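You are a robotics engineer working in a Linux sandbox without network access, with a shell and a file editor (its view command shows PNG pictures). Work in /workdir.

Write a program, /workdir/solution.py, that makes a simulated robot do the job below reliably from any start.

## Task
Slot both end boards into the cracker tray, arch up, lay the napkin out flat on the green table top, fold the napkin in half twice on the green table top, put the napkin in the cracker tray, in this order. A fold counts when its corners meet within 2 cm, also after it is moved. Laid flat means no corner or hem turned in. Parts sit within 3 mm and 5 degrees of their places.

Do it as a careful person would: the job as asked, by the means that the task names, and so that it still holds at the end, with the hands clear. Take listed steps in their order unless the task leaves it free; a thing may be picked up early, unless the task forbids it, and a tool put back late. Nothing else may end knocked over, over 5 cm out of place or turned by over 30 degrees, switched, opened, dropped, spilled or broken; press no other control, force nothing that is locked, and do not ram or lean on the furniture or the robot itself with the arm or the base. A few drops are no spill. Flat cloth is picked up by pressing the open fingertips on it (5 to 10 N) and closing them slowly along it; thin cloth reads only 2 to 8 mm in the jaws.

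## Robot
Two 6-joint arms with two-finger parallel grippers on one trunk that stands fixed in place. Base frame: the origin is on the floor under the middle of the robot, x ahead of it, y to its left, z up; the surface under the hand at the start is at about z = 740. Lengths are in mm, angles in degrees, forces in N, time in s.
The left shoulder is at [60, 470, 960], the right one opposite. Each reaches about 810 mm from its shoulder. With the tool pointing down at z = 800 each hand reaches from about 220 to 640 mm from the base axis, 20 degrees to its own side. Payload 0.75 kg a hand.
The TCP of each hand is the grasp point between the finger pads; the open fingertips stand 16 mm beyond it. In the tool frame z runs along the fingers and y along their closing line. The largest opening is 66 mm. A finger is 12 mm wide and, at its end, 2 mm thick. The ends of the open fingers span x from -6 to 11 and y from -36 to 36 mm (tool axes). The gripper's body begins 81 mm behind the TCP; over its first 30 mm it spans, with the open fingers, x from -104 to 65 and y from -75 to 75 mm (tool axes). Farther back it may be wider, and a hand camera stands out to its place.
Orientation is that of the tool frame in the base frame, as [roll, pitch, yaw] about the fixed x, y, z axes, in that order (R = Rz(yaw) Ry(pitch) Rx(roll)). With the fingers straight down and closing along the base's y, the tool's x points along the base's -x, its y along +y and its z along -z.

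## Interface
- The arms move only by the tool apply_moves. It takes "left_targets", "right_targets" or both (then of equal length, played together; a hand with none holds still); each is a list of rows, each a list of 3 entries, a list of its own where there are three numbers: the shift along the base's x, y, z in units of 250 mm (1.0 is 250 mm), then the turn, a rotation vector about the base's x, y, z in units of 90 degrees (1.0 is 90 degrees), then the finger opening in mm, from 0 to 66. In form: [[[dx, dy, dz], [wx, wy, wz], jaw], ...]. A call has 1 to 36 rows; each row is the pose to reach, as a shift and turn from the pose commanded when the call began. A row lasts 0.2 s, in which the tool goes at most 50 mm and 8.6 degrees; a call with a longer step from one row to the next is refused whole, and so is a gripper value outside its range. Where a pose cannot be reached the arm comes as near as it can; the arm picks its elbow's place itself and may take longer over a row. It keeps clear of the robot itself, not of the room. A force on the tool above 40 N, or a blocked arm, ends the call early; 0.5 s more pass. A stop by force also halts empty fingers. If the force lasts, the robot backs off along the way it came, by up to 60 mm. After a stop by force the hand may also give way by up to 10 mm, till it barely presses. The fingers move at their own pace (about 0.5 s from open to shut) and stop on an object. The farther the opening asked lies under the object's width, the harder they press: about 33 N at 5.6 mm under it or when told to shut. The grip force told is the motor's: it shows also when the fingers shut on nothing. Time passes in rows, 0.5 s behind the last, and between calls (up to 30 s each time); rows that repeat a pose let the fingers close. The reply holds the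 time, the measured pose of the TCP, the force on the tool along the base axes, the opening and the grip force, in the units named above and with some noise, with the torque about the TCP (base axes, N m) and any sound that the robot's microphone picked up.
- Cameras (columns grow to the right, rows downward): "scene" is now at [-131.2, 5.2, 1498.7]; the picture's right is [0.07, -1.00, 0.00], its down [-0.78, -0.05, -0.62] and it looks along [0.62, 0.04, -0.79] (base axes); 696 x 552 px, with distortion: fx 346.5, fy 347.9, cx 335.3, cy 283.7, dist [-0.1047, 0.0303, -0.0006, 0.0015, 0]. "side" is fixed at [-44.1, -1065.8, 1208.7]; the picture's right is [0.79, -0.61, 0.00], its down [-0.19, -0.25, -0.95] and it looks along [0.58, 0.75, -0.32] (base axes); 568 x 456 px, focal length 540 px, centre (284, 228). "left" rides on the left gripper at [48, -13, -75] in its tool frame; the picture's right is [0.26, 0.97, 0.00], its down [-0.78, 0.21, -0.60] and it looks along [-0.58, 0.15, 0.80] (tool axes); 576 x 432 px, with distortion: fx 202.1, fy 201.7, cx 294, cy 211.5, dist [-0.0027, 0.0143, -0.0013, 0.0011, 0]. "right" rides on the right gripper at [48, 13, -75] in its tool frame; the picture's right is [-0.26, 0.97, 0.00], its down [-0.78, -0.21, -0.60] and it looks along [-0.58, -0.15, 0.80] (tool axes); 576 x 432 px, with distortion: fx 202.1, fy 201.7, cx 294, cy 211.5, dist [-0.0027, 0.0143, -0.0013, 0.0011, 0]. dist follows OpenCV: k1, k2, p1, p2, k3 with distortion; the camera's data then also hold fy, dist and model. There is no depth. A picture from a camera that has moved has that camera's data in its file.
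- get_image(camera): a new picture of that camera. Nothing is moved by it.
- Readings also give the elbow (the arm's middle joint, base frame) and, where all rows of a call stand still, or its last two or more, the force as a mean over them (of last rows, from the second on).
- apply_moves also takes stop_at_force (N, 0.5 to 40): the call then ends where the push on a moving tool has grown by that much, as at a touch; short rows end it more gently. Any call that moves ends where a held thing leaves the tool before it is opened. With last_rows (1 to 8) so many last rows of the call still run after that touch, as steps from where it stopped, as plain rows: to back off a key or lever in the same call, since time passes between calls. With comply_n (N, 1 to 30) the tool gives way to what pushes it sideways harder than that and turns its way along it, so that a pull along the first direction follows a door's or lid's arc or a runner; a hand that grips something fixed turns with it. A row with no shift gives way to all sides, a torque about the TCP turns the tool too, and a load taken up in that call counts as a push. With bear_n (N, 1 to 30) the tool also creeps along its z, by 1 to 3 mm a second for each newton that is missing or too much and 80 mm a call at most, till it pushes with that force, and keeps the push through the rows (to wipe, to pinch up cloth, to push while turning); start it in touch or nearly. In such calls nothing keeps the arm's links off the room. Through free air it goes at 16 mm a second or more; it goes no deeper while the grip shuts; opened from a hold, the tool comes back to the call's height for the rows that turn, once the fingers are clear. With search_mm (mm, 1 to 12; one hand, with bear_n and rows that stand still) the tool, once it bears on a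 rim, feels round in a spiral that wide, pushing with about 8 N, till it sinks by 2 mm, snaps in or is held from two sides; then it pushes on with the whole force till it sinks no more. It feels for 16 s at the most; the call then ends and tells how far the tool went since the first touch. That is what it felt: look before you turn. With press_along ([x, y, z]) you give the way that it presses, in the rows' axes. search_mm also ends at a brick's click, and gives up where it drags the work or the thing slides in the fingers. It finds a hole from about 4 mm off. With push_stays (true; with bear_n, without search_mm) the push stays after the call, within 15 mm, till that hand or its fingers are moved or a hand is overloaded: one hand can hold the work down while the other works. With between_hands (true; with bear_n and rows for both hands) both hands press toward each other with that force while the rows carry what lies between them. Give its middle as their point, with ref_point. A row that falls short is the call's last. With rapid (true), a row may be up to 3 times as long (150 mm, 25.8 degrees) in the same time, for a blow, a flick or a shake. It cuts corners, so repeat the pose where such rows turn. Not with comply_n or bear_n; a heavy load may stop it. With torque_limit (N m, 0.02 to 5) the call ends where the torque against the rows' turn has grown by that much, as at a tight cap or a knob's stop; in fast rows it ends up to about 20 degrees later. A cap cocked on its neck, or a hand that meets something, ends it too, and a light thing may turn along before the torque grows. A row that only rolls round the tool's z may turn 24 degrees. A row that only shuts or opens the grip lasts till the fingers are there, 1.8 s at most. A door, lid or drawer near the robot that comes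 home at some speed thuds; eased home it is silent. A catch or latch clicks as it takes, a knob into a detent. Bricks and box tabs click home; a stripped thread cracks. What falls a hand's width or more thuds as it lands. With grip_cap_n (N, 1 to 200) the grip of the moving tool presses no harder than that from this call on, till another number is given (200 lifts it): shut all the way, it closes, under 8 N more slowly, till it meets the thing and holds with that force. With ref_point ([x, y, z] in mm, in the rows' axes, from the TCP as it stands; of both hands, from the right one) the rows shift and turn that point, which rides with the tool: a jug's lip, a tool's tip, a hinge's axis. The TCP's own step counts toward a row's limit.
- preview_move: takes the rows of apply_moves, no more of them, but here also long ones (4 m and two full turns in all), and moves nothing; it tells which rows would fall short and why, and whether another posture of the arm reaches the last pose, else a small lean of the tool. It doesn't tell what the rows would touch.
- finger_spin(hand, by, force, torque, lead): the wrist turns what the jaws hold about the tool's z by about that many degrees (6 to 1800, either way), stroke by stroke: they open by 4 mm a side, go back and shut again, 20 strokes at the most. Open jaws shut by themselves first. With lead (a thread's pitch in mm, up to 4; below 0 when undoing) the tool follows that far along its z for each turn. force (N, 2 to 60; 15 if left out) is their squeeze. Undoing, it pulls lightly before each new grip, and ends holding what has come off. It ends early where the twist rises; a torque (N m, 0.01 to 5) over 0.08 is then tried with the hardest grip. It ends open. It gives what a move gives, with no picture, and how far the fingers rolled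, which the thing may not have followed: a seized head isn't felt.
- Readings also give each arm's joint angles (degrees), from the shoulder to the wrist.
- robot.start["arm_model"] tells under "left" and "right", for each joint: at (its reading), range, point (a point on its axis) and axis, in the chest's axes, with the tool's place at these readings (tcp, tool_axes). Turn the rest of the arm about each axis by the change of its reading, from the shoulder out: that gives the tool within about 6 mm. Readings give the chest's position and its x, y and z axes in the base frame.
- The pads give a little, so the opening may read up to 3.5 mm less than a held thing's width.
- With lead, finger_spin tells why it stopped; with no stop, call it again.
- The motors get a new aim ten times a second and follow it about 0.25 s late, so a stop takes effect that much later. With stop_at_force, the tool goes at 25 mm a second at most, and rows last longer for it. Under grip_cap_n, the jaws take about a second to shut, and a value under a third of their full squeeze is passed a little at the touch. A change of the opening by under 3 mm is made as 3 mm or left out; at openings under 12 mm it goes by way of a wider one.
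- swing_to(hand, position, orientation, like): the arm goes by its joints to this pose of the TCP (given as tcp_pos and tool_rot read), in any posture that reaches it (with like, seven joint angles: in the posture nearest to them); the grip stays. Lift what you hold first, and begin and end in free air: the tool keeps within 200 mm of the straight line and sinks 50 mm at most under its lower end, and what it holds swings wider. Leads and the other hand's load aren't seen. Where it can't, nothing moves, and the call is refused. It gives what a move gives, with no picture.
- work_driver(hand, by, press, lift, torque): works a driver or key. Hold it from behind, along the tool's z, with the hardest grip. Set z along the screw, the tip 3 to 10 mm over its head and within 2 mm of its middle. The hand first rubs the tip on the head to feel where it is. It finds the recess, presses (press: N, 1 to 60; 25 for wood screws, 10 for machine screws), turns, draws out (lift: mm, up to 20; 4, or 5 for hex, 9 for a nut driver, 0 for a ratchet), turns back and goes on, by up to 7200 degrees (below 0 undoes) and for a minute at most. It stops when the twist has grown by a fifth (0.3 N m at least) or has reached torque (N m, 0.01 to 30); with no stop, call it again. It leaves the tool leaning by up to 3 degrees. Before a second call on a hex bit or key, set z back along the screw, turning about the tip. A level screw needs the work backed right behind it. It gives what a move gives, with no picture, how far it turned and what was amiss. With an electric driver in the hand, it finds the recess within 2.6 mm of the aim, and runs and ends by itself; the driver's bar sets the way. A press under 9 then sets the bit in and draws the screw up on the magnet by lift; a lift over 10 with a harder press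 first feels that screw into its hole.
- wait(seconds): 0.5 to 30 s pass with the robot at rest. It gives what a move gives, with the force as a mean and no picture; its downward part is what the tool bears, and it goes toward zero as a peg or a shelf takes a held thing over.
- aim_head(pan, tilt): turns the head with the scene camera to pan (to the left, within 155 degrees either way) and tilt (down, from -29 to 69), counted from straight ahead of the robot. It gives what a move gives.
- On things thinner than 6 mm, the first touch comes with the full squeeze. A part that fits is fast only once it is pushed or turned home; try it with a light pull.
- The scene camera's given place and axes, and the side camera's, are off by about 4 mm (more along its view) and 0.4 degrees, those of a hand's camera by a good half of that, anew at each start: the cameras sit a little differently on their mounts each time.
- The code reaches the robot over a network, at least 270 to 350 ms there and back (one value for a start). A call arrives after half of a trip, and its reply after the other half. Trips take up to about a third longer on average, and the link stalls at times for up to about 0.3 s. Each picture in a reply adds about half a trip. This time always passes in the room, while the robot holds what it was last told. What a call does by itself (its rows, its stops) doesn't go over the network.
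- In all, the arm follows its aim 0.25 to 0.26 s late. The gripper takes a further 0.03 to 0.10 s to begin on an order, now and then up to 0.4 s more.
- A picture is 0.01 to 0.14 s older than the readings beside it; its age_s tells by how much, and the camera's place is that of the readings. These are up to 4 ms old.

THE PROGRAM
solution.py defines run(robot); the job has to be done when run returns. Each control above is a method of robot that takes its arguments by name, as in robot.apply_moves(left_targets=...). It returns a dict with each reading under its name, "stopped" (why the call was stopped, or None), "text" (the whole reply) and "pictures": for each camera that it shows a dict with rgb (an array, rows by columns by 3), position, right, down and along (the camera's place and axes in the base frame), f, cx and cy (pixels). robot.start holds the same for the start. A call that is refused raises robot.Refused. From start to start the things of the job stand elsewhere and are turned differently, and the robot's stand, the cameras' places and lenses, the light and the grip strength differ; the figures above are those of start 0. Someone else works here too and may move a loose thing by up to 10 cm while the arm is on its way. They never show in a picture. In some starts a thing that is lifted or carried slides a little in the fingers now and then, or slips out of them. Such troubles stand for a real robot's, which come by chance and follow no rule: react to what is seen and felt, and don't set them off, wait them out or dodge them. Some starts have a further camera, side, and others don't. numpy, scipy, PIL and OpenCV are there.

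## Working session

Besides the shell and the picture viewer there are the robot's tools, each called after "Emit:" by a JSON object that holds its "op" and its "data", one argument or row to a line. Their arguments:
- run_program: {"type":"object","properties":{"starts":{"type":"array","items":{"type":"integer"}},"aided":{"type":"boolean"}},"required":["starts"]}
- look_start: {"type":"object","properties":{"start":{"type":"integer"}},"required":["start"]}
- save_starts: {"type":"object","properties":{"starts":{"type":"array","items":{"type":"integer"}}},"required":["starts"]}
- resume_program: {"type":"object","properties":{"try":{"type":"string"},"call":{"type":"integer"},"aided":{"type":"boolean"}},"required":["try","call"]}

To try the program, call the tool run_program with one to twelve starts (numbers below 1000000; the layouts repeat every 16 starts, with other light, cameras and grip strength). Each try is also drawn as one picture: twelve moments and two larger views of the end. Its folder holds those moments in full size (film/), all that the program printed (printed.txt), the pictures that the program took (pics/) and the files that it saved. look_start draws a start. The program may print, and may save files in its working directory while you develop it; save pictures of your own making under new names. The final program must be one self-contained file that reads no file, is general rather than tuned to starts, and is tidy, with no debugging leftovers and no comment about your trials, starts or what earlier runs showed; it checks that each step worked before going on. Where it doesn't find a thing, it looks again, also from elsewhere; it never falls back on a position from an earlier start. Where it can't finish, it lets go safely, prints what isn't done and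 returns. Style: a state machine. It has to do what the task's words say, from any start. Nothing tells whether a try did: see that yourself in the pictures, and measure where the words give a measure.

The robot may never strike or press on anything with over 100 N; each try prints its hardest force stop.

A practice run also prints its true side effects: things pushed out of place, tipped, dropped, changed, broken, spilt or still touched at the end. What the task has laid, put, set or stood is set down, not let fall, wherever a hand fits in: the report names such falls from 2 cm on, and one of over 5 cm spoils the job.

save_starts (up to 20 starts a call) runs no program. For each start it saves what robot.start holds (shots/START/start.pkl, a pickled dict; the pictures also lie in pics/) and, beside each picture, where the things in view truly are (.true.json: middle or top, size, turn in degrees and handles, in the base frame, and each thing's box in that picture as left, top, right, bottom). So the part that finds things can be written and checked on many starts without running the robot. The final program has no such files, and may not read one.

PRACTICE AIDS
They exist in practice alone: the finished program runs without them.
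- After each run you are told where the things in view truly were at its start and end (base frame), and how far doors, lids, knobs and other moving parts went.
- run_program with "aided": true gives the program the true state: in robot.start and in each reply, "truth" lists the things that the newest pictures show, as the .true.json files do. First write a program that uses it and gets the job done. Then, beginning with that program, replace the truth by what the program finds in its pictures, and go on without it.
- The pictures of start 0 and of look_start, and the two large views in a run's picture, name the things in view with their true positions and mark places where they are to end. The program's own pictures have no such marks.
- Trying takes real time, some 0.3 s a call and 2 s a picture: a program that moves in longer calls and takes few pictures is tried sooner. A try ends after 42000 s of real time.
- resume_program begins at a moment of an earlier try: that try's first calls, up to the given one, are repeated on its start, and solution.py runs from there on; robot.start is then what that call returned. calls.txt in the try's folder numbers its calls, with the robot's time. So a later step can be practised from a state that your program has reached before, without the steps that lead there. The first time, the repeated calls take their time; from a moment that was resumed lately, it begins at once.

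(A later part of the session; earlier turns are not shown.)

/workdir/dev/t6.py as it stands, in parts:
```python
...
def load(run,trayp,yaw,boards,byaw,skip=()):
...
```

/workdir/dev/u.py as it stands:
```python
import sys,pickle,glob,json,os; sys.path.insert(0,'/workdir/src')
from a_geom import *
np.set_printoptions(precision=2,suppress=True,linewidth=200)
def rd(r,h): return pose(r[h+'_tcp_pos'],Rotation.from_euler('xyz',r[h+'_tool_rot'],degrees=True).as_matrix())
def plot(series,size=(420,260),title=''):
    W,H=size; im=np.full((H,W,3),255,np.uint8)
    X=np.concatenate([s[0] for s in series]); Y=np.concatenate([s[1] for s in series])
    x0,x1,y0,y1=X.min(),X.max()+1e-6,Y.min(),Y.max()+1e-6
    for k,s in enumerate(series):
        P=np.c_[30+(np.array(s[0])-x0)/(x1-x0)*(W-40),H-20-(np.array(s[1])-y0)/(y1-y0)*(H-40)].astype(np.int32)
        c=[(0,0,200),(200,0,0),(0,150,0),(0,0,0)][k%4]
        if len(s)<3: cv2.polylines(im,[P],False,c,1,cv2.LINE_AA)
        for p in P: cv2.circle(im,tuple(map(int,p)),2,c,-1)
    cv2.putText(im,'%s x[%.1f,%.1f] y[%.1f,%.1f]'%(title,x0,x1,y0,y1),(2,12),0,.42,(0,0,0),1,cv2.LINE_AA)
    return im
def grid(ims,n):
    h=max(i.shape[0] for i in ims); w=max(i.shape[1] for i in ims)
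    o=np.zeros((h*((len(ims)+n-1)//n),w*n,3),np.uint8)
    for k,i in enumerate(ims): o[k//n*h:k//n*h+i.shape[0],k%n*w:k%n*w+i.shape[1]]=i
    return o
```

```bash
cd /workdir; sed -n 200,445p src/h_plans.py
```

```text
    """(pose, path) to pinch the napkin's tip on this side and carry it over the rest, to the table's free left part; or None."""
    tip, end = cloth.outline[np.argmax(cloth.outline @ side)], np.array([table.near + 110, 380, TABLE_Z + 10])
    spots = [(along, cloth.spot(tip, along, PINCH_GAP, 13)) for along in range(0, 180, 30)]
    grasps = [(cost + np.linalg.norm(spot - tip) / 10, T) for along, spot in spots if spot is not None
              for cost, T in table.stances(arm, spot, along)]
    for _, T in sorted(grasps, key=lambda grasp: grasp[0])[:6]:
        path = table.carry({arm: T}, [{arm: (tip_of(T) + part * (end - tip_of(T)) + UP * height, tool_yaw(T))}
                                      for part, height in ((0.03, 30), (0.25, 200), (0.55, 230), (0.8, 90), (1, 0))])
        if path:
            return {arm: T}, path
    return None


def plan_drag(table, cloth, arms, goal):
    """{arm: path} for a stroke that slides the napkin toward a goal by its foremost part; or None."""
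    shift, options = goal - cloth.middle, []
    inner = cloth.points[table.chart.value(cloth.depth, cloth.points) > 16]
    for arm, ahead in itertools.product(arms, (200, 50, 0) if len(inner) else ()):
        start = inner[np.linalg.norm(inner - cloth.middle - ahead * unit(shift), axis=1).argmin()]
        for part in (1.0, 0.8, 0.6):
            found = table.strokes(arm, np.linspace(start, start + part * shift, 3))
            options += [(cost + 10 * (1 - part) + (200 - ahead) / 150, {arm: path}) for cost, path in found]
            if found:
                break
    return min(options, key=lambda option: option[0])[1] if options else None


def resting_place(table, arms, home):
    """The corners of the best place for the open napkin: all on the free table, and handy for folding."""
    places = []
    for dx, dy, yaw in itertools.product(range(-8, 41, 8), range(-48, 49, 12), (0, -6, 6)):
        corners = home + [dx, dy, 0] + (SIDE / 2 + 3) * np.array([[-1, -1, 0], [1, -1, 0], [1, 1, 0], [-1, 1, 0]]) @ rot_z(yaw).T
        near, over = table.crowding(np.linspace(corners, np.roll(corners, -1, axis=0), 12).reshape(-1, 3), 14, table.near + 26)
        reach = max(math.dist(corners[:2, :2].mean(axis=0), SHOULDER["right"][:2]) - 560, 0)
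        places.append((near / 3 + (over / 9) ** 2 + reach / 15 + (dx / 40) ** 2 + (dy / 50) ** 2 + abs(yaw) / 5, corners))
    places = [(cost, fold_grasp(table, arms, (corners[[0, 2]] + corners[[1, 3]]) / 2 + [8, 0, 0]), corners)
              for cost, corners in sorted(places, key=lambda place: place[0])[:20]]
    return min(places, key=lambda place: place[0] + (0.3 * place[1][0] if place[1] else 10))[2]


def pair_strokes(table, arms, courses, spin=0.0):
    """Paths for the left and the right fingertips through a series of pairs of points; or None."""
    choice = best_together({arm: table.strokes(arm, courses[:, k], spin) for k, arm in enumerate(arms)}, STROKE_GAP)
    return choice and choice[1]


def plan_turn(table, cloth, arms, end, spin):
    """Strokes that turn the napkin counter-clockwise by this angle while its middle goes to this place; or None."""
    start, across = cloth.middle, heading(90 - spin / 2)

    def courses(points, bulge):
        return np.array([start + part * (end - start) + np.multiply(bulge, math.sin(math.pi * part))
                         + (points - start) @ rot_z(part * spin).T for part in np.linspace(0, 1, 7)])

    options = []
    for bulge in itertools.product(range(-80, 21, 20), range(-20, 101, 20), [0]):
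        near, over = table.crowding(courses(cloth.outline[::4], bulge)[1:-1].reshape(-1, 3), 10, table.near)
        options.append((near + (over / 45) ** 2 + np.linalg.norm(bulge) / 50, bulge))
    extent = np.percentile((cloth.points - start) @ across, [100, 0])
    for (cost, bulge), part in itertools.product(sorted(options)[:8], (0.8, 0.68, 0.56, 0.44)):
        grips = [cloth.spot(start + part * reach * across, 0, 0, 16) for reach in extent]
        strokes = cost < 22 and all(grip is not None for grip in grips) and pair_strokes(table, arms, courses(grips, bulge), spin)
        if strokes:
            return strokes
    return None


def plan_swivel(table, cloth, arms, home, a, b):
    """Strokes that bring this edge of the napkin to where both hands can take it, toward the robot if that is the nearer way."""
    facing = bearing(np.cross(b - a, UP))
    spin = -facing if abs(facing) < 55 else wrap(180 - facing)
    for part in (0.8, 0.55):
        x, y, _ = min(home + (np.array([a, b]) - cloth.middle) @ rot_z(part * spin).T - SHOULDER["right"], key=lambda end: end[1])
        beyond = x - math.sqrt(max(565 ** 2 - max(y - 120, 0) ** 2, 400 ** 2))
        strokes = plan_turn(table, cloth, arms, home - [np.clip(beyond, 0, 110), 0, 0], part * spin)
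        if strokes:
            return strokes
    return None


def plan_shove(table, cloth, arms, rest):
    """Strokes that stretch the napkin sideways and push it toward the robot until its near part hangs over the edge; or None."""
    far = table.edge + SIDE - np.clip(2 * cloth.tuck + 30, 80, 110)
    sides = np.array([unit(cloth.corners[3] - cloth.corners[2]), unit(cloth.corners[0] - cloth.corners[1])])
    for back, inset in itertools.product((0, 25, 50), (42, 60)):
        x = max(NEAREST_TOUCH + 4, table.edge + 22, table.near + 8) + back
        starts = cloth.corners[[2, 1]] + (far - x) * sides + np.outer([inset, -inset], cloth.normals[RIGHT_HEM])
        ends = [[x, rest[:, 1].mean() + side * (SIDE / 2 + 5 - inset), TABLE_Z] for side in (1, -1)]
        strokes = pair_strokes(table, arms, np.linspace(starts, ends, 3))
        if strokes:
            return strokes
    return None


def plan_draw_back(table, cloth, arms, rest):
    """Strokes that draw the napkin to its resting place, as near its far corners as the hands reach; or None."""
    options = {arm: [] for arm in arms}
    for (arm, k, side), back, inward in itertools.product(zip(arms, (2, 1), (1, -1)), range(0, 201, 40), (0, 50, 100)):
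        start = cloth.spot(cloth.peaks[k] - [back, side * inward, 0], 0, 0, 16)
        if start is not None and len(options[arm]) < 40:
            course = np.linspace(start, start + rest[k] - cloth.corners[k] + [0, 2 * side, 0], 3)
            options[arm] += [(cost + (back + inward) / 20, path) for cost, path in table.strokes(arm, course)]
    choice = best_together(options, STROKE_GAP)
    return choice and choice[1]


def plan_smoothing(table, arms, corner, outward):
    """(arm, first pose, last pose) for fingertips that pass from inside the napkin to the tip of this corner; or None."""
    options = [(cost, arm, *path) for arm in arms for cost, path in table.strokes(arm, corner - np.outer([44, 11], outward))]
    return min(options, key=lambda option: option[0])[1:] if options else None


def fold_grasp(table, arms, ends):
    """The best (cost, poses) to pinch a line across the napkin near both ends, with wrist roll to spare in the left hand."""
    left_end, right_end = sorted(ends, key=lambda end: -end[1])
    inward, options = unit(right_end - left_end), {}
    for arm, end, sign in zip(arms, (left_end, right_end), (1, -1)):
        options[arm] = [(cost + (skew / 15) ** 2, T) for skew in (0, -12, 12, -24, 24, -36, 36) for cost, T in table.stances(
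            arm, end + sign * inward * (HEM_INSET + PINCH_GAP / 2 * math.sin(math.radians(abs(skew)))), bearing(inward) + 90 + skew)
            if sign < 0 or T[:3, 0] @ inward > 0]
    return best_together(options, PINCH_GAP)


def swing_path(table, arm, T, other_end, travel):
    """The path, or None, on which a hand swings its end of a crease round by way of the hems onto the other end.

    The half that goes along turns over on its diagonal. It is kept up toward the end, or it would drag the lying half.
    """
    centre = np.r_[((tip_of(T) + other_end) / 2 + CREASE_AHEAD * travel)[:2], TABLE_Z]
    home = (other_end - centre) * [1, 1, 0]
    sweep = wrap(bearing(home) - bearing(tip_of(T) - centre))
    lever = unit(travel + unit((other_end - tip_of(T)) * [1, 1, 0]))
    stations = []
    for to_go, raised in SWING:
        part, (cosine, sine, _) = 1 - to_go / 180, heading(raised)
        spoke = home * (1 - 0.02 * min(1, 4 * math.sin(math.pi * part))) + (home @ lever) * (lever * (cosine - 1) + UP * sine)
        turned = 180 * np.sign(sweep) * part + wrap(bearing(spoke) - bearing(home))
        stations.append({arm: (centre + rot_z(sweep * (part - 1)) @ spoke + UP * arm.floor, tool_yaw(T) + turned)})
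    return table.carry({arm: T}, stations)


def tray_distance(tray, points):
    """How far points lie from the tray's outline."""
    return np.linalg.norm(np.maximum(np.abs(apply(inverse(tray), points)[..., :2]) - [125, 128], 0), axis=-1)


def plan_fold(table, arms, corners, tray):
    """(grasp poses, lay, paths) that halve the napkin with the hems far, where the left hand can halve it again."""
    left, right = arms
    middles = (corners + np.roll(corners, -1, axis=0)) / 2

    def handiness(lay):
        near_end = lay.end - lay.across * pair.span / 2
        centre = lay.end - lay.across * SIDE / 4 - lay.travel * (SIDE / 4 - CREASE_AHEAD)
        corner = np.array([max(centre[0], table.near + HALF_DIAGONAL + 10), centre[1] - HALF_DIAGONAL, TABLE_Z])
        gap = tray_distance(tray, corner) - 55
        return (max(gap / 70, -gap / 12) ** 2 + ((corner[0] - centre[0]) / 30) ** 2 + ((lay.line - 90) / 15) ** 2
                + (max(math.dist(near_end[:2], SHOULDER["left"][:2]) - 570, 0) / 14) ** 2
                + (max(math.dist(corner[:2], SHOULDER["right"][:2]) - 560, 0) / 40) ** 2
                + (wrap(lay.line - pair.line) / 50) ** 2 + strain(lay, pair.span, HALF_HANG))

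    def paths_of(lay):
        paths = lay_paths(table, pair, lay, lay.fold_course())
        return paths and swing_path(table, left, paths[left][-1], tip_of(paths[right][-1]), lay.travel) and paths

    grasps = filter(None, (fold_grasp(table, arms, middles[[k, k + 2]]) for k in (0, 1)))
    for _, poses in sorted(grasps, key=lambda grasp: grasp[0] + abs(wrap(Pair(grasp[1]).line - 90)) / 20):
        pair = Pair(poses, ease=0.0)
        plan = best_lay([(cost + handiness(lay), lay) for cost, lay in lays(
            table, pair.span + 30, HALF_HANG + 8, (80, 90, 100), [1], (200, 225), 1)], paths_of)
        if plan:
            return (poses, *plan)
    return None


class Haul:
    """The way of the folded napkin, drawn by one corner, over the tray's left side and along a diagonal of its floor."""

    def __init__(self, tray, centre):
        self.frame = pose(tray[:3, 3], rot_z(wrap(yaw_of(tray), 90) - 90))
        over_board = abs(self.frame[:3, 0] @ tray[:3, 1]) > 0.7
        self.rim = TRAY_FLOOR + BOARD_HEIGHT if over_board else WALL_TOP
        self.side = 1 if apply(inverse(self.frame), centre)[1] < 15 else -1
        self.direction = unit((self.place(-125, -52, 0) - centre) * [1, 1, 0])
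        self.end = self.place(81, 79, TRAY_FLOOR)

    def place(self, inward, aside, height):
        return apply(self.frame, [inward, self.side * aside, height])

    @property
    def tail(self):
        """Where the opposite corner comes to lie, and the way it points."""
        corner = self.place(-72, -62, TRAY_FLOOR)
        return corner, unit(corner - self.end)

    def path(self, arm, T):
        """Poses from this one on, or None. The hand stays above the rim until little of the napkin is left outside."""
        marks = [(-125, -52, self.rim + 42, 0, 0), (-60, -52, self.rim + 58, 8, 0), (0, -28, self.rim / 3 + 92, 30, 0),
                 (48, 28, 76, 44, 4), (76, 66, 42, 47, 8), (81, 79, TRAY_FLOOR + 4, 45, 10)]
        ahead, about = yaw_of(self.frame), 180 * (T[:3, 0] @ self.direction < 0)
        poses = [tip_pose(self.place(inward, aside, height + arm.floor), ahead + about + self.side * yaw, lean, ahead + self.side * yaw)
                 for inward, aside, height, yaw, lean in marks]
        poses = [arm.nearest(P) for P in [shifted(blend(T, poses[0], 0.5), UP * 10)] + poses]
        return poses if min(map(arm.slack, poses)) > 0 and arm.follows([T] + poses) else None


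def plan_tidy(table, arm, corner, outward, spread):
    """(pose, opening) for fingertips on the tray's floor about the tips of the napkin's corner, clear of the rim; or None."""
    found, wanted = [], min(spread + 36, WIDE_GAP)
    for less, back, turn in itertools.product((0, 8, 16), (0, 6, 12, 20), (0, -15, 15, -30, 30)):
        if found and min(option[0] for option in found) < less / 6 + back / 4 + abs(turn) / 15:
            continue
        stances = table.stances(arm, corner - outward * (GATHER_DEPTH + back), bearing(outward) + 90 + turn, wanted - less, TRAY_FLOOR)
        found += [(less / 6 + back / 4 + abs(turn) / 15 + cost / 4 + (T[:3, 0] @ outward < 0), T, wanted - less) for cost, T in stances]
    return min(found, key=lambda option: option[0])[1:] if found else None


def plan_twist(table, arms, cloth, outward, tray):
    """(arm, first pose, last pose) for open fingertips that turn this corner of the folded napkin toward the tray; or None."""
    centre, places, found = cloth.corners.mean(axis=0), [], []
    for shift in itertools.product(range(-30, 31, 6), range(-30, 31, 6), [0]):
        direction = Haul(tray, centre + shift).direction
        corners = centre + shift + HALF_DIAGONAL * np.array([heading(bearing(direction) + 90 * k) for k in range(4)])
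        gap = tray_distance(tray, corners[0]) - 50
        places.append((np.dot(table.crowding(corners, 8, table.near + 6), [0.2, 0.2]) + max(gap / 90, -gap / 8) ** 2
                       + (np.linalg.norm(shift) / 28) ** 2, np.array(shift), wrap(bearing(direction) - bearing(outward))))
    _, shift, angle = min(places, key=lambda place: place[0])
    for arm, yaw, lean in itertools.product(arms, range(0, 360, 15), (0, 10, 20)):
        first, last = (touch_pose(centre + part * shift, yaw + part * angle, lean, None, WIDE_GAP) for part in (0, 1))
        slack = min(table.bears(arm, blend(first, last, part), WIDE_GAP) for part in (0, 0.5, 1))
        if slack > 0 and abs(arm.joints(first)[5] - arm.joints(last)[5]) < abs(angle) + 30:
            found.append((effort(arm, first, slack) + effort(arm, last, slack) + lean / 10, arm, first, last))
    return min(found, key=lambda option: option[0])[1:] if found else None


def plan_straddle(table, pinning, arm, corner, outward, suits=lambda T: True):
    """Poses for an arm's open fingertips on either side of the napkin's corner and the other's on the opposite one; or None."""
    stances = table.stances(arm, corner - outward * BITE_DEPTH, bearing(outward) + 90, WIDE_GAP)
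    pins = table.strokes(pinning, [corner - outward * (2 * HALF_DIAGONAL - PIN_INSET)])
    choice = best_together({pinning: [(cost, T) for cost, (T,) in pins],
                            arm: [(cost + 4 * (T[:3, 0] @ outward < 0), T) for cost, T in stances if suits(T)]}, WIDE_GAP)
    return choice and choice[1]
```

```bash
cd /workdir; ls shots/0 shots/0/pics 2>/dev/null | head -20; python3 - <<'E'
import json,glob
for s in range(16):
    f=sorted(glob.glob(f'shots/{s}/**/*scene*.true.json',recursive=True))
    if not f: f=sorted(glob.glob(f'pics/*{s}*scene*.true.json'))
    t=json.load(open(f[0]))
    t=t if isinstance(t,list) else t.get('things',t)
    print(s,[(x['name'][:12],x.get('centre'),x.get('yaw')) for x in t if 'centre' in x and x['name'] not in('napkin',)])
E
cat dev/v.py; cat dev/t79.py
```

```text
shots/0:
pics
start.pkl

shots/0/pics:
000_left.json
000_left.png
000_left.true.json
000_right.json
000_right.png
000_right.true.json
000_scene.json
000_scene.png
000_scene.true.json
000_side.json
000_side.png
000_side.true.json
0 [('cracker tray', [418.0, -350.0, 761.0], -8.0), ('end board', [612.0, -293.0, 775.0], -100.0), ('end board', [655.0, -301.0, 775.0], -100.0), ('pineapple pu', [365.0, -740.0, 763.0], -90.0), ('small saucer', [365.0, -740.0, 748.0], -90.0), ('juice glass', [345.0, -855.0, 765.0], -90.0), ('wooden pisto', [400.0, -635.0, 763.0], -90.0), ('perforated s', [535.0, -665.0, 775.0], -90.0), ('juice pan', [519.0, -815.0, 753.0], -90.0), ('press frame', [472.0, -1040.0, 858.0], -90.0)]
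1 [('cracker tray', [449.0, -191.0, 761.0], -166.0), ('end board', [701.0, -272.0, 775.0], -118.0), ('end board', [740.0, -292.0, 775.0], -118.0), ('pineapple pu', [415.0, -740.0, 763.0], -90.0), ('small saucer', [415.0, -740.0, 748.0], -90.0), ('wooden pisto', [450.0, -635.0, 763.0], -90.0), ('juice glass', [395.0, -855.0, 765.0], -90.0), ('perforated s', [585.0, -665.0, 775.0], -90.0), ('juice pan', [569.0, -815.0, 753.0], -90.0)]
2 [('cracker tray', [420.0, -344.0, 761.0], 176.0), ('end board', [635.0, -310.0, 775.0], -120.0), ('end board', [673.0, -332.0, 775.0], -120.0), ('pineapple pu', [365.0, -740.0, 763.0], -90.0), ('small saucer', [365.0, -740.0, 748.0], -90.0), ('juice glass', [345.0, -855.0, 765.0], -90.0), ('wooden pisto', [400.0, -635.0, 763.0], -90.0), ('perforated s', [535.0, -665.0, 775.0], -90.0), ('juice pan', [519.0, -815.0, 753.0], -90.0)]
3 [('cracker tray', [424.0, -257.0, 761.0], -95.0), ('end board', [646.0, -157.0, 775.0], -86.0), ('end board', [690.0, -154.0, 775.0], -86.0), ('pineapple pu', [365.0, -690.0, 763.0], -90.0), ('juice glass', [345.0, -805.0, 765.0], -90.0), ('small saucer', [365.0, -690.0, 748.0], -90.0), ('juice pan', [519.0, -765.0, 753.0], -90.0), ('perforated s', [535.0, -615.0, 775.0], -90.0), ('wooden pisto', [400.0, -585.0, 763.0], -90.0), ('press frame', [472.0, -990.0, 858.0], -90.0)]
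4 [('cracker tray', [351.0, -256.0, 761.0], -87.0), ('end board', [565.0, -134.0, 775.0], -111.0), ('end board', [606.0, -149.0, 775.0], -111.0), ('pineapple pu', [315.0, -690.0, 763.0], -90.0), ('small saucer', [315.0, -690.0, 748.0], -90.0), ('wooden pisto', [350.0, -585.0, 763.0], -90.0), ('perforated s', [485.0, -615.0, 775.0], -90.0), ('juice glass', [295.0, -805.0, 765.0], -90.0), ('juice pan', [469.0, -765.0, 753.0], -90.0), ('press frame', [422.0, -990.0, 858.0], -90.0)]
5 [('cracker tray', [412.0, -325.0, 761.0], -97.0), ('end board', [634.0, -233.0, 775.0], -101.0), ('end board', [677.0, -242.0, 775.0], -101.0), ('pineapple pu', [365.0, -740.0, 763.0], -90.0), ('small saucer', [365.0, -740.0, 748.0], -90.0), ('wooden pisto', [400.0, -635.0, 763.0], -90.0), ('juice glass', [345.0, -855.0, 765.0], -90.0), ('perforated s', [535.0, -665.0, 775.0], -90.0), ('juice pan', [519.0, -815.0, 753.0], -90.0), ('press frame', [472.0, -1040.0, 858.0], -90.0)]
6 [('cracker tray', [352.0, -332.0, 761.0], -84.0), ('end board', [595.0, -253.0, 775.0], -81.0), ('end board', [638.0, -246.0, 775.0], -81.0), ('pineapple pu', [315.0, -690.0, 763.0], -90.0), ('small saucer', [315.0, -690.0, 748.0], -90.0), ('juice glass', [295.0, -805.0, 765.0], -90.0), ('wooden pisto', [350.0, -585.0, 763.0], -90.0), ('perforated s', [485.0, -615.0, 775.0], -90.0), ('juice pan', [469.0, -765.0, 753.0], -90.0), ('press frame', [422.0, -990.0, 858.0], -90.0), ('leaflet', [694.0, 172.0, 873.0], -100.0)]
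7 [('cracker tray', [462.0, -347.0, 761.0], 92.0), ('end board', [663.0, -233.0, 775.0], -81.0), ('end board', [706.0, -226.0, 775.0], -81.0), ('pineapple pu', [415.0, -740.0, 763.0], -90.0), ('small saucer', [415.0, -740.0, 748.0], -90.0), ('juice glass', [395.0, -855.0, 765.0], -90.0), ('wooden pisto', [450.0, -635.0, 763.0], -90.0), ('perforated s', [585.0, -665.0, 775.0], -90.0), ('juice pan', [569.0, -815.0, 753.0], -90.0)]
8 [('cracker tray', [374.0, -252.0, 761.0], -87.0), ('end board', [619.0, -223.0, 775.0], -91.0), ('end board', [663.0, -223.0, 775.0], -91.0), ('pineapple pu', [315.0, -690.0, 763.0], -90.0), ('small saucer', [315.0, -690.0, 748.0], -90.0), ('juice glass', [295.0, -805.0, 765.0], -90.0), ('perforated s', [485.0, -615.0, 775.0], -90.0), ('wooden pisto', [350.0, -585.0, 763.0], -90.0), ('leaflet', [739.0, 182.0, 873.0], -85.0), ('juice pan', [469.0, -765.0, 753.0], -90.0), ('press frame', [422.0, -990.0, 858.0], -90.0)]
9 [('cracker tray', [362.0, -301.0, 761.0], -89.0), ('end board', [583.0, -216.0, 775.0], -77.0), ('end board', [626.0, -206.0, 775.0], -77.0), ('pineapple pu', [315.0, -740.0, 763.0], -90.0), ('small saucer', [315.0, -740.0, 748.0], -90.0), ('wooden pisto', [350.0, -635.0, 763.0], -90.0), ('juice glass', [295.0, -855.0, 765.0], -90.0), ('perforated s', [485.0, -665.0, 775.0], -90.0), ('juice pan', [469.0, -815.0, 753.0], -90.0), ('press frame', [422.0, -1040.0, 858.0], -90.0)]
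10 [('cracker tray', [358.0, -330.0, 761.0], -94.0), ('end board', [549.0, -142.0, 775.0], -101.0), ('end board', [592.0, -151.0, 775.0], -101.0), ('pineapple pu', [315.0, -740.0, 763.0], -90.0), ('small saucer', [315.0, -740.0, 748.0], -90.0), ('wooden pisto', [350.0, -635.0, 763.0], -90.0), ('perforated s', [485.0, -665.0, 775.0], -90.0), ('juice glass', [295.0, -855.0, 765.0], -90.0), ('juice pan', [469.0, -815.0, 753.0], -90.0), ('leaflet', [734.0, 78.0, 873.0], -91.0), ('press frame', [422.0, -1040.0, 858.0], -90.0)]
11 [('cracker tray', [400.0, -270.0, 761.0], -93.0), ('end board', [621.0, -233.0, 775.0], -120.0), ('end board', [659.0, -255.0, 775.0], -120.0), ('pineapple pu', [365.0, -690.0, 763.0], -90.0), ('small saucer', [365.0, -690.0, 748.0], -90.0), ('juice glass', [345.0, -805.0, 765.0], -90.0), ('wooden pisto', [400.0, -585.0, 763.0], -90.0), ('perforated s', [535.0, -615.0, 775.0], -90.0), ('juice pan', [519.0, -765.0, 753.0], -90.0), ('press frame', [472.0, -990.0, 858.0], -90.0)]
12 [('cracker tray', [409.0, -299.0, 761.0], -98.0), ('end board', [644.0, -271.0, 775.0], -124.0), ('end board', [681.0, -296.0, 775.0], -124.0), ('pineapple pu', [365.0, -740.0, 763.0], -90.0), ('small saucer', [365.0, -740.0, 748.0], -90.0), ('wooden pisto', [400.0, -635.0, 763.0], -90.0), ('juice glass', [345.0, -855.0, 765.0], -90.0), ('perforated s', [535.0, -665.0, 775.0], -90.0), ('juice pan', [519.0, -815.0, 753.0], -90.0), ('press frame', [472.0, -1040.0, 858.0], -90.0)]
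13 [('cracker tray', [363.0, -240.0, 761.0], -93.0), ('end board', [573.0, -130.0, 775.0], -118.0), ('end board', [612.0, -151.0, 775.0], -118.0), ('pineapple pu', [315.0, -690.0, 763.0], -90.0), ('small saucer', [315.0, -690.0, 748.0], -90.0), ('wooden pisto', [350.0, -585.0, 763.0], -90.0), ('perforated s', [485.0, -615.0, 775.0], -90.0), ('juice glass', [295.0, -805.0, 765.0], -90.0), ('juice pan', [469.0, -765.0, 753.0], -90.0), ('press frame', [422.0, -990.0, 858.0], -90.0)]
14 [('cracker tray', [420.0, -298.0, 761.0], -83.0), ('end board', [648.0, -266.0, 775.0], -74.0), ('end board', [690.0, -254.0, 775.0], -74.0), ('pineapple pu', [365.0, -740.0, 763.0], -90.0), ('small saucer', [365.0, -740.0, 748.0], -90.0), ('wooden pisto', [400.0, -635.0, 763.0], -90.0), ('juice glass', [345.0, -855.0, 765.0], -90.0), ('perforated s', [535.0, -665.0, 775.0], -90.0), ('juice pan', [519.0, -815.0, 753.0], -90.0), ('press frame', [472.0, -1040.0, 858.0], -90.0)]
15 [('cracker tray', [360.0, -174.0, 761.0], -93.0), ('end board', [586.0, -141.0, 775.0], -76.0), ('end board', [628.0, -130.0, 775.0], -76.0), ('pineapple pu', [315.0, -690.0, 763.0], -90.0), ('perforated s', [485.0, -615.0, 775.0], -90.0), ('small saucer', [315.0, -690.0, 748.0], -90.0), ('wooden pisto', [350.0, -585.0, 763.0], -90.0), ('juice glass', [295.0, -805.0, 765.0], -90.0), ('juice pan', [469.0, -765.0, 753.0], -90.0), ('press frame', [422.0, -990.0, 858.0], -90.0)]
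from u import *
import re
for f in sorted(glob.glob('/workdir/src/[b-y]_*.py')): exec(compile(open(f).read(),f,'exec'))
def draw(shot,bodies,others=(),k=2,crop=None):
    im=cv2.resize(shot.rgb[:,:,::-1].astype(np.uint8),None,fx=k,fy=k,interpolation=cv2.INTER_CUBIC)
    for c in cv2.findContours(shot.hidden,cv2.RETR_LIST,cv2.CHAIN_APPROX_NONE)[0]: cv2.polylines(im,[c*k],True,(255,128,0),1)
    A=[]
    for b in bodies:
        e=Edges(shot,b,list(bodies)+list(others))
        if not len(e.at): continue
        e.seek_edge(1.5); A.append(e.at)
        for p,w,m in zip(e.at,e.weight/e.density,e.misses()):
            cv2.circle(im,tuple(np.round(((p+.5)*k-.5)*16).astype(int)),14,(255,255,0) if w>.3 and abs(m)<.8 else (0,0,255),-1,cv2.LINE_AA,4)
    if crop and A:
        A=np.vstack(A); a=np.maximum((A.min(0)-crop)*k,0).astype(int); b=((A.max(0)+crop)*k).astype(int); im=im[a[1]:b[1],a[0]:b[0]]
    return im
class Fake:
    class Refused(Exception): pass
    def __init__(s,start): s.start=start
    def get_image(s,camera): return {'pictures':s.start['pictures']}
def start_rig(s): return Rig(Fake(pickle.load(open(f'/workdir/shots/{s}/start.pkl','rb'))))
def start_truth(s): return json.load(open(f'/workdir/shots/{s}/pics/000_scene.true.json'))['things']
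def load_log(run):
    d=glob.glob(f'/workdir/runs/{run}*')[0] if not os.path.isdir(run) else run
    L=pickle.load(open(d+'/log.pkl','rb')); files=sorted(glob.glob(d+'/pics/*.png'))
    by={}
    for f in files: by.setdefault(os.path.basename(f)[:-4].split('_')[1],[]).append(f)
    for cam,fs in by.items():
        ents=[e[2]['pictures'][cam] for e in L if cam in (e[2].get('pictures') or {})]
        for p,f in zip(ents[::-1],fs[::-1]): p['rgb']=cv2.imread(f)[:,:,::-1].copy(); p['file']=f
    return L
class Replay:
    class Refused(Exception): pass
    def __init__(s,L,at=0):
        s.L=L; s.k=at
        s.start=[e[2] for e in L[:at+1] if 'left_tcp_pos' in e[2]][-1]; s.truth=L[at][2].get('truth')
    def thing(s, name): return [t for t in s.truth or [] if t["name"] == name and "centre" in t]
    def __getattr__(s,name):
        def f(**k):
            s.k+=1; n,_,r,_=s.L[s.k]
            assert n==name,(s.k,n,name)
            if 'refused' in r: raise s.Refused(r['refused'])
            if r.get('truth'): s.truth=r['truth']
            return r
        return f
def restore(rig, path):
    d = pickle.load(open(path, "rb")); rig.head_error = d["head"]; rig.head_doubt=(1.0,0.12)
    for a in (rig.left, rig.right): a.offsets, a.mount, a.side, a.jaw = d["arms"][a.name]
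    return d["extra"]
def shot_at(L,k,state=None,**kw):
    g=Rig(Replay(L,k-1))
    if state: restore(g,state)
    cam=L[k][1]['camera']
    return g,g.look(None if cam=='scene' else getattr(g,cam),**kw)
from v import *
import time
def lean(T): return math.degrees(math.acos(min(-T[2,2],1)))
g=start_rig(15); L,Rt=g.left,g.right
tray=tray_bodies(pose([360,-174,740],rot_z(-94)),[])
for yaw,ln,along in [(0,0,0),(180,0,0),(0,30,38),(180,30,-38),(0,-30,38),(180,-40,20),(0,40,-38)]:
  for tilt in (90,-90):
    board=pose([600,-260,745],rot_z(-110)@rot_x(tilt))@inverse(BOARD_MIDDLE)
    T=face_of(board)@touch_pose(np.array([along,0,-8.5]),yaw,ln,yaw,66)
    grip=inverse(board)@T; t0=time.time()
    try: B,hold=plan_passing(Rt,grip,L)
    except Setback as e: print(yaw,ln,along,tilt,e); continue
    U=righting(B)[-1]
    try:
        gr,jaw=plan_fetch(Rt,U,[],tray,1,lambda T:hands_apart([T,U@hold],30)); s='grip %s lean %.0f'%(gr[:3,3].round(),lean(U@gr))
    except Setback as e: s=str(e)
    low=min(apply(T@hold,hand_points(66))[:,2].min() for T in righting(B))
    print(yaw,ln,along,tilt,'%.1fs'%(time.time()-t0),'R',Rt.joints(B@grip).round(),'L',L.joints(B@hold).round(),L.joints(U@hold).round(),'low %.0f'%low,s)
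```

```bash
cd /workdir; cat src/b_fit.py
```

```text
# ---------------------------------------------------------------- pictures and fitting of solid models

class Play:
    """An unknown small shift and turn, and how large (mm, degrees) it may be."""

    def __init__(self, shift=0.0, twist=0.0):
        self.spread = np.maximum(np.r_[np.broadcast_to(shift, 3), np.broadcast_to(twist, 3)], 1e-3)
        self.change, self.error = np.zeros(6), self.spread

    @property
    def matrix(self):
        return pose(self.change[:3], turn(self.change[3:]))


class Frame:
    """A pose to be estimated: a guess in its parent's axes, and the play that it has."""

    def __init__(self, guess, play=None, parent=None):
        self.guess, self.play, self.parent = guess, play, parent

    @property
    def local(self):
        return self.guess if self.play is None else self.guess @ self.play.matrix

    @property
    def world(self):
        return self.local if self.parent is None else self.parent.world @ self.local

    def chain(self):
        """This frame and its ancestors, as far as they have play."""
        return [self] * (self.play is not None) + ([] if self.parent is None else self.parent.chain())


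class Shot:
    """One picture, its lens and the frame of its camera."""

    def __init__(self, picture, frame):
        self.frame = frame
        self.rgb = np.asarray(picture["rgb"], np.float32)
        self.focal = np.array([picture["f"], picture.get("fy", picture["f"])], float)
        self.centre = np.array([picture["cx"], picture["cy"]], float)
        self.dist = np.asarray(picture.get("dist", np.zeros(5)), float)
        self.hand = None
        self.hidden = np.zeros(self.rgb.shape[:2], np.uint8)
        self.smooth = cv2.GaussianBlur(self.rgb, (0, 0), 0.7)
        log = np.log(self.smooth + 4)
        red, yellow, light = log[..., 0] - log[..., 1], log[..., 1] - log[..., 2], self.smooth[..., 1]
        lit = light > 45
        green = lit & (red < np.percentile(red[lit], 2) + 0.07) if lit.any() else ~lit
        self.table_rgb = np.median(self.smooth[green], axis=0)
        self.red = red - np.median(red[green])
        self.yellow = yellow - np.median(yellow[green])
        self.light = light / np.median(light[green])

    def lens(self, local):
        """Pixels of points given in the camera's axes."""
        x, y = (local[..., :2] / np.maximum(local[..., 2:], 1.0)).T
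        k1, k2, p1, p2, _ = self.dist
        r = np.minimum(x * x + y * y, 3.5)
        k = 1 + k1 * r + k2 * r * r
        bent = [x * k + 2 * p1 * x * y + p2 * (r + 2 * x * x), y * k + 2 * p2 * x * y + p1 * (r + 2 * y * y)]
        return np.array(bent).T * self.focal + self.centre

    def pixels(self, points):
        return self.lens(apply(inverse(self.frame.world), points))

    def rays(self, pixels):
        K = np.array([[self.focal[0], 0, self.centre[0]], [0, self.focal[1], self.centre[1]], [0, 0, 1]])
        flat = cv2.undistortPoints(np.asarray(pixels, float).reshape(-1, 1, 2), K, self.dist)[:, 0]
        return np.c_[flat, np.ones(len(flat))] @ self.frame.world[:3, :3].T

    def on_level(self, pixels, z=TABLE_Z):
        eye, rays = self.frame.world[:3, 3], self.rays(pixels)
        return eye + rays * ((z - eye[2]) / np.minimum(rays[:, 2], -1e-3))[:, None]

    def sample(self, image, pixels, outside=0):
        pixels = np.asarray(pixels, np.float32)
        return cv2.remap(image, pixels[..., 0], pixels[..., 1], cv2.INTER_LINEAR,
                         borderMode=cv2.BORDER_CONSTANT, borderValue=outside)

    def clear(self, pixels):
        """Which of these pixels lie in the picture and are not covered by the robot."""
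        return self.sample(self.hidden, pixels, 255) == 0

    def hide(self, points, margin):
        """Marks the outline of a convex part of the robot as covered."""
        local = apply(inverse(self.frame.world), points)
        ahead, behind = local[local[:, 2] > 12], local[local[:, 2] <= 12]
        if not len(ahead):
            return
        local = np.vstack([ahead] + [a + (behind - a) * (a[2] - 12) / (a[2] - behind[:, 2:]) for a in ahead])
        hull = cv2.convexHull(np.clip(self.lens(local), -30000, 30000).astype(np.int32))
        cv2.fillConvexPoly(self.hidden, hull, 255)
        cv2.polylines(self.hidden, [hull], True, 255, 2 * margin)

    def trim_hidden(self):
        """Frees the marked pixels that plainly do not show the robot's dark grey."""
        red = cv2.GaussianBlur(self.red, (0, 0), 1.0)
        grey = (self.hidden > 0) & ((np.abs(red - 0.16) < 0.115) | (self.light < 0.13))
        self.hidden &= 255 * grown(grown(grey, -2), 5).astype(np.uint8)


def grown(mask, cells):
    """The mask grown, or shrunk, by this many cells."""
    disc = cv2.getStructuringElement(cv2.MORPH_ELLIPSE, (2 * round(abs(cells)) + 1,) * 2)
    return (cv2.dilate if cells > 0 else cv2.erode)(mask.astype(np.uint8), disc) > 0


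def box(xs, ys, zs):
    return np.array([[x, y, z] for x in xs for y in ys for z in zs], float)


class Solid:
    """A union of convex parts, with points spread along its edges."""

    def __init__(self, parts, pitch=5.0, above=-np.inf):
        self.parts, self.planes, ends = parts, [], []
        for part in parts:
            hull = spatial.ConvexHull(part)
            self.planes.append(np.unique(hull.equations.round(6), axis=0))
            for i, others in enumerate(hull.neighbors):
                for j in others:
                    if j > i and hull.equations[i, :3] @ hull.equations[j, :3] < 0.995:
                        ends.append(part[np.intersect1d(hull.simplices[i], hull.simplices[j])])
        points, along = [], []
        for a, b in ends:
            length = np.linalg.norm(b - a)
            count = max(int(length / pitch), 2 if length > 7 else 1)
            points += [a + (b - a) * (k + 0.5) / count for k in range(count)]
            along += [unit(b - a)] * count
        points, along = np.array(points), np.array(along)
        first = np.array([unit(np.cross(a, [0.31, 0.57, 0.76])) for a in along])
        filled = sum(self.distance(points + 0.2 * (math.cos(a) * first + math.sin(a) * np.cross(along, first))) < 0
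                     for a in np.arange(48) * math.pi / 24 + 0.01) / 48
        ridge = (filled < 0.485) & (points[:, 2] > above)
        self.points, self.along = points[ridge], along[ridge]

    def distance(self, points):
        """How far, at least, each point lies outside the solid."""
        return np.min([(points @ p[:, :3].T + p[:, 3]).max(axis=1) for p in self.planes], axis=0)

    def depth(self, eye, rays):
        """For each ray the multiple of it at which it enters the solid (inf where it misses)."""
        nearest = np.full(len(rays), np.inf)
        for planes in self.planes:
            rate = rays @ planes[:, :3].T
            rate[np.abs(rate) < 1e-9] = 1e-9
            cross = -(planes[:, :3] @ eye + planes[:, 3]) / rate
            enter = np.where(rate < 0, cross, 0).max(axis=1)
            leave = np.where(rate > 0, cross, np.inf).min(axis=1)
            nearest = np.where(enter < leave, np.minimum(nearest, enter), nearest)
        return nearest


class Body:
    """A solid at a frame."""

    def __init__(self, solid, frame):
        self.solid, self.frame = solid, frame

    def depth(self, eye, rays):
        back = inverse(self.frame.world)
        return self.solid.depth(apply(back, eye), rays @ back[:3, :3].T)

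    def clearance(self, points):
        return self.solid.distance(apply(inverse(self.frame.world), points)).min()


class Edges:
    """The edge points of a body that one picture can show, and where the picture has them."""

    def __init__(self, shot, body, scene):
        self.shot, self.body = shot, body
        T, camera = body.frame.world, shot.frame.world
        points, eye = apply(T, body.solid.points), camera[:3, 3]
        along = body.solid.along @ T[:3, :3].T
        rays, at = points - eye, shot.pixels(points)
        tangent = shot.pixels(points + along) - at
        stretch = np.linalg.norm(tangent, axis=1)
        keep = (rays @ camera[:3, 2] > 15) & shot.clear(at[None])[0]
        keep &= stretch > 0.25 * shot.focal[0] / np.linalg.norm(rays, axis=1)
        keep &= np.min([b.depth(eye, rays) for b in scene], axis=0) > 1 - 0.6 / np.linalg.norm(rays, axis=1)
        self.local, self.at = body.solid.points[keep], at[keep]
        self.tangent = tangent[keep] / stretch[keep, None]
        self.normal = self.tangent[:, ::-1] * [1, -1]
        self.density = np.minimum(stretch[keep] * 2.5, 1.0)
        self.scene, self.found, self.weight = scene, self.at, np.zeros(len(self.at))

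    def profiles(self, image, steps):
        spots = self.at[:, None] + steps[None, :, None] * self.normal[:, None]
        values = sum(self.shot.sample(image, spots + k * self.tangent[:, None]) for k in (-1, 0, 1)) / 3
        return values, self.shot.clear(spots)

    def seek_outline(self, reach, likeness):
        """Finds where the outline leaves the body's colour."""
        eye = self.shot.frame.world[:3, 3]
        free = [np.isinf(np.min([b.depth(eye, self.shot.rays(self.at + side * 2.0 * self.normal))
                                 for b in self.scene], axis=0)) for side in (1, -1)]
        self.normal = self.normal * np.where(free[0], 1, -1)[:, None]
        steps = np.arange(-reach - 3, reach + 3.1)
        values, clear = self.profiles(likeness, steps)
        drop = ndimage.correlate1d(values, np.array([1, 1, 1, 0, -1, -1, -1]) / 3, axis=1)
        drop = np.where(ndimage.minimum_filter1d(clear, 7, axis=1), drop, 0)[:, 3:-3]
        best = np.argmax(drop * (1 - 0.4 * (steps[3:-3] / reach) ** 2), axis=1)
        self.found = self.at + steps[3:-3][best, None] * self.normal
        self.weight = (free[0] != free[1]) * (drop[np.arange(len(best)), best] > 0.35) * self.density

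    def seek_edge(self, reach):
        """Finds the nearest clear step in colour or brightness."""
        steps = np.arange(-reach - 1.0, reach + 1.01, 0.5)
        values, clear = self.profiles(self.shot.smooth, steps)
        step = (values[:, 2:] - values[:, :-2]) / (np.median(values[..., 1], axis=1)[:, None, None] + 30)
        size = np.sqrt(step.mean(axis=2) ** 2 + 4 * (step[..., 0] - step[..., 1]) ** 2)
        left, mid, right = size[:, :-2], size[:, 1:-1], size[:, 2:]
        peak = (mid > left) & (mid >= right) & ndimage.minimum_filter1d(clear, 5, axis=1)[:, 2:-2]
        offset = steps[2:-2] + 0.25 * (right - left) / np.maximum(2 * mid - left - right, 1e-6)
        score = np.where(peak, np.sqrt(mid) / (1 + (offset / (0.6 * reach)) ** 2), 0)
        rows, best = np.arange(len(score)), np.argmax(score, axis=1)
        self.found = self.at + np.where(peak, offset, 0)[rows, best, None] * self.normal
        self.weight = peak[rows, best] * np.clip((mid[rows, best] - 0.015) / 0.05, 0, 1) * self.density

    def misses(self):
        at = self.shot.pixels(apply(self.body.frame.world, self.local))
        return np.sum((at - self.found) * self.normal, axis=1)

    def agreement(self, within=0.8):
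        """The share of the edge points that the picture confirms."""
        hit = (self.weight > 0.3 * self.density) & (np.abs(self.misses()) < within)
        return float(np.sum(hit * self.density) / max(np.sum(self.density), 12.0))

    def slopes(self, plays):
        """How the misses change with the plays."""
        points = apply(self.body.frame.world, self.local)
        at = self.shot.pixels(points)
        pull = np.stack([np.sum((self.shot.pixels(points + 0.1 * e) - at) * self.normal, axis=1) / 0.1
                         for e in np.eye(3)], axis=1)
        J = np.zeros((len(points), 6 * len(plays)))
        for sign, chain in ((1, self.body.frame.chain()), (-1, self.shot.frame.chain())):
            for frame in chain:
                k, T = 6 * plays.index(frame.play), frame.world
                J[:, k:k + 3] += sign * pull @ T[:3, :3] @ turn(frame.play.change[3:]).T
                J[:, k + 3:k + 6] += sign * np.radians(np.cross(points - T[:3, 3], pull) @ T[:3, :3])
        return J


def adjust(measures, scale):
    """Takes up the plays so that the measures' misses (of about this size in pixels) get least."""
    plays = list(dict.fromkeys(f.play for m in measures for f in m.shot.frame.chain() + m.body.frame.chain()))
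    if not plays:
        return
    prior = 1 / np.concatenate([p.spread for p in plays]) ** 2
    for _ in range(4):
        H, g = np.diag(prior), prior * np.concatenate([p.change for p in plays])
        for measure in measures:
            miss, J = measure.misses(), measure.slopes(plays)
            weight = measure.weight / (1 + (miss / scale) ** 2) ** 2 / (1.5 * scale) ** 2
            H, g = H + J.T @ (J * weight[:, None]), g + J.T @ (weight * miss)
        doubt = np.linalg.inv(H)
        for play, step, error in zip(plays, (doubt @ g).reshape(-1, 6), np.sqrt(np.diag(doubt)).reshape(-1, 6)):
            play.change, play.error = play.change - step, error


def wood_likeness(shot):
    return np.clip((shot.red - 0.10) / 0.18, 0, 1)


def board_likeness(shot):
    return wood_likeness(shot) * np.clip((0.8 - shot.light) / 0.25, 0, 1)


def finger_likeness(shot):
    return np.clip((0.62 - shot.light) / 0.25, 0, 1)


def fit(shots, bodies, others=(), outline=(), edge=(3, 2, 1.5), likeness=wood_likeness):
    """Fits the bodies to the pictures: first by their outlines, then by all edges, within these reaches."""
    scene, measures = list(bodies) + list(others), []
    for coarse, reach in [(True, r) for r in outline] + [(False, r) for r in edge]:
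        measures = [m for m in (Edges(s, b, scene) for s in shots for b in bodies) if len(m.at)]
        for measure in measures:
            if coarse:
                measure.seek_outline(reach, likeness(measure.shot))
            else:
                measure.seek_edge(reach)
        adjust(measures, reach * (0.6 if coarse else 0.4))
    found = {(m.shot, m.body): m.agreement() for m in measures}
    return np.array([[found.get((s, b), 0.0) for b in bodies] for s in shots])
```

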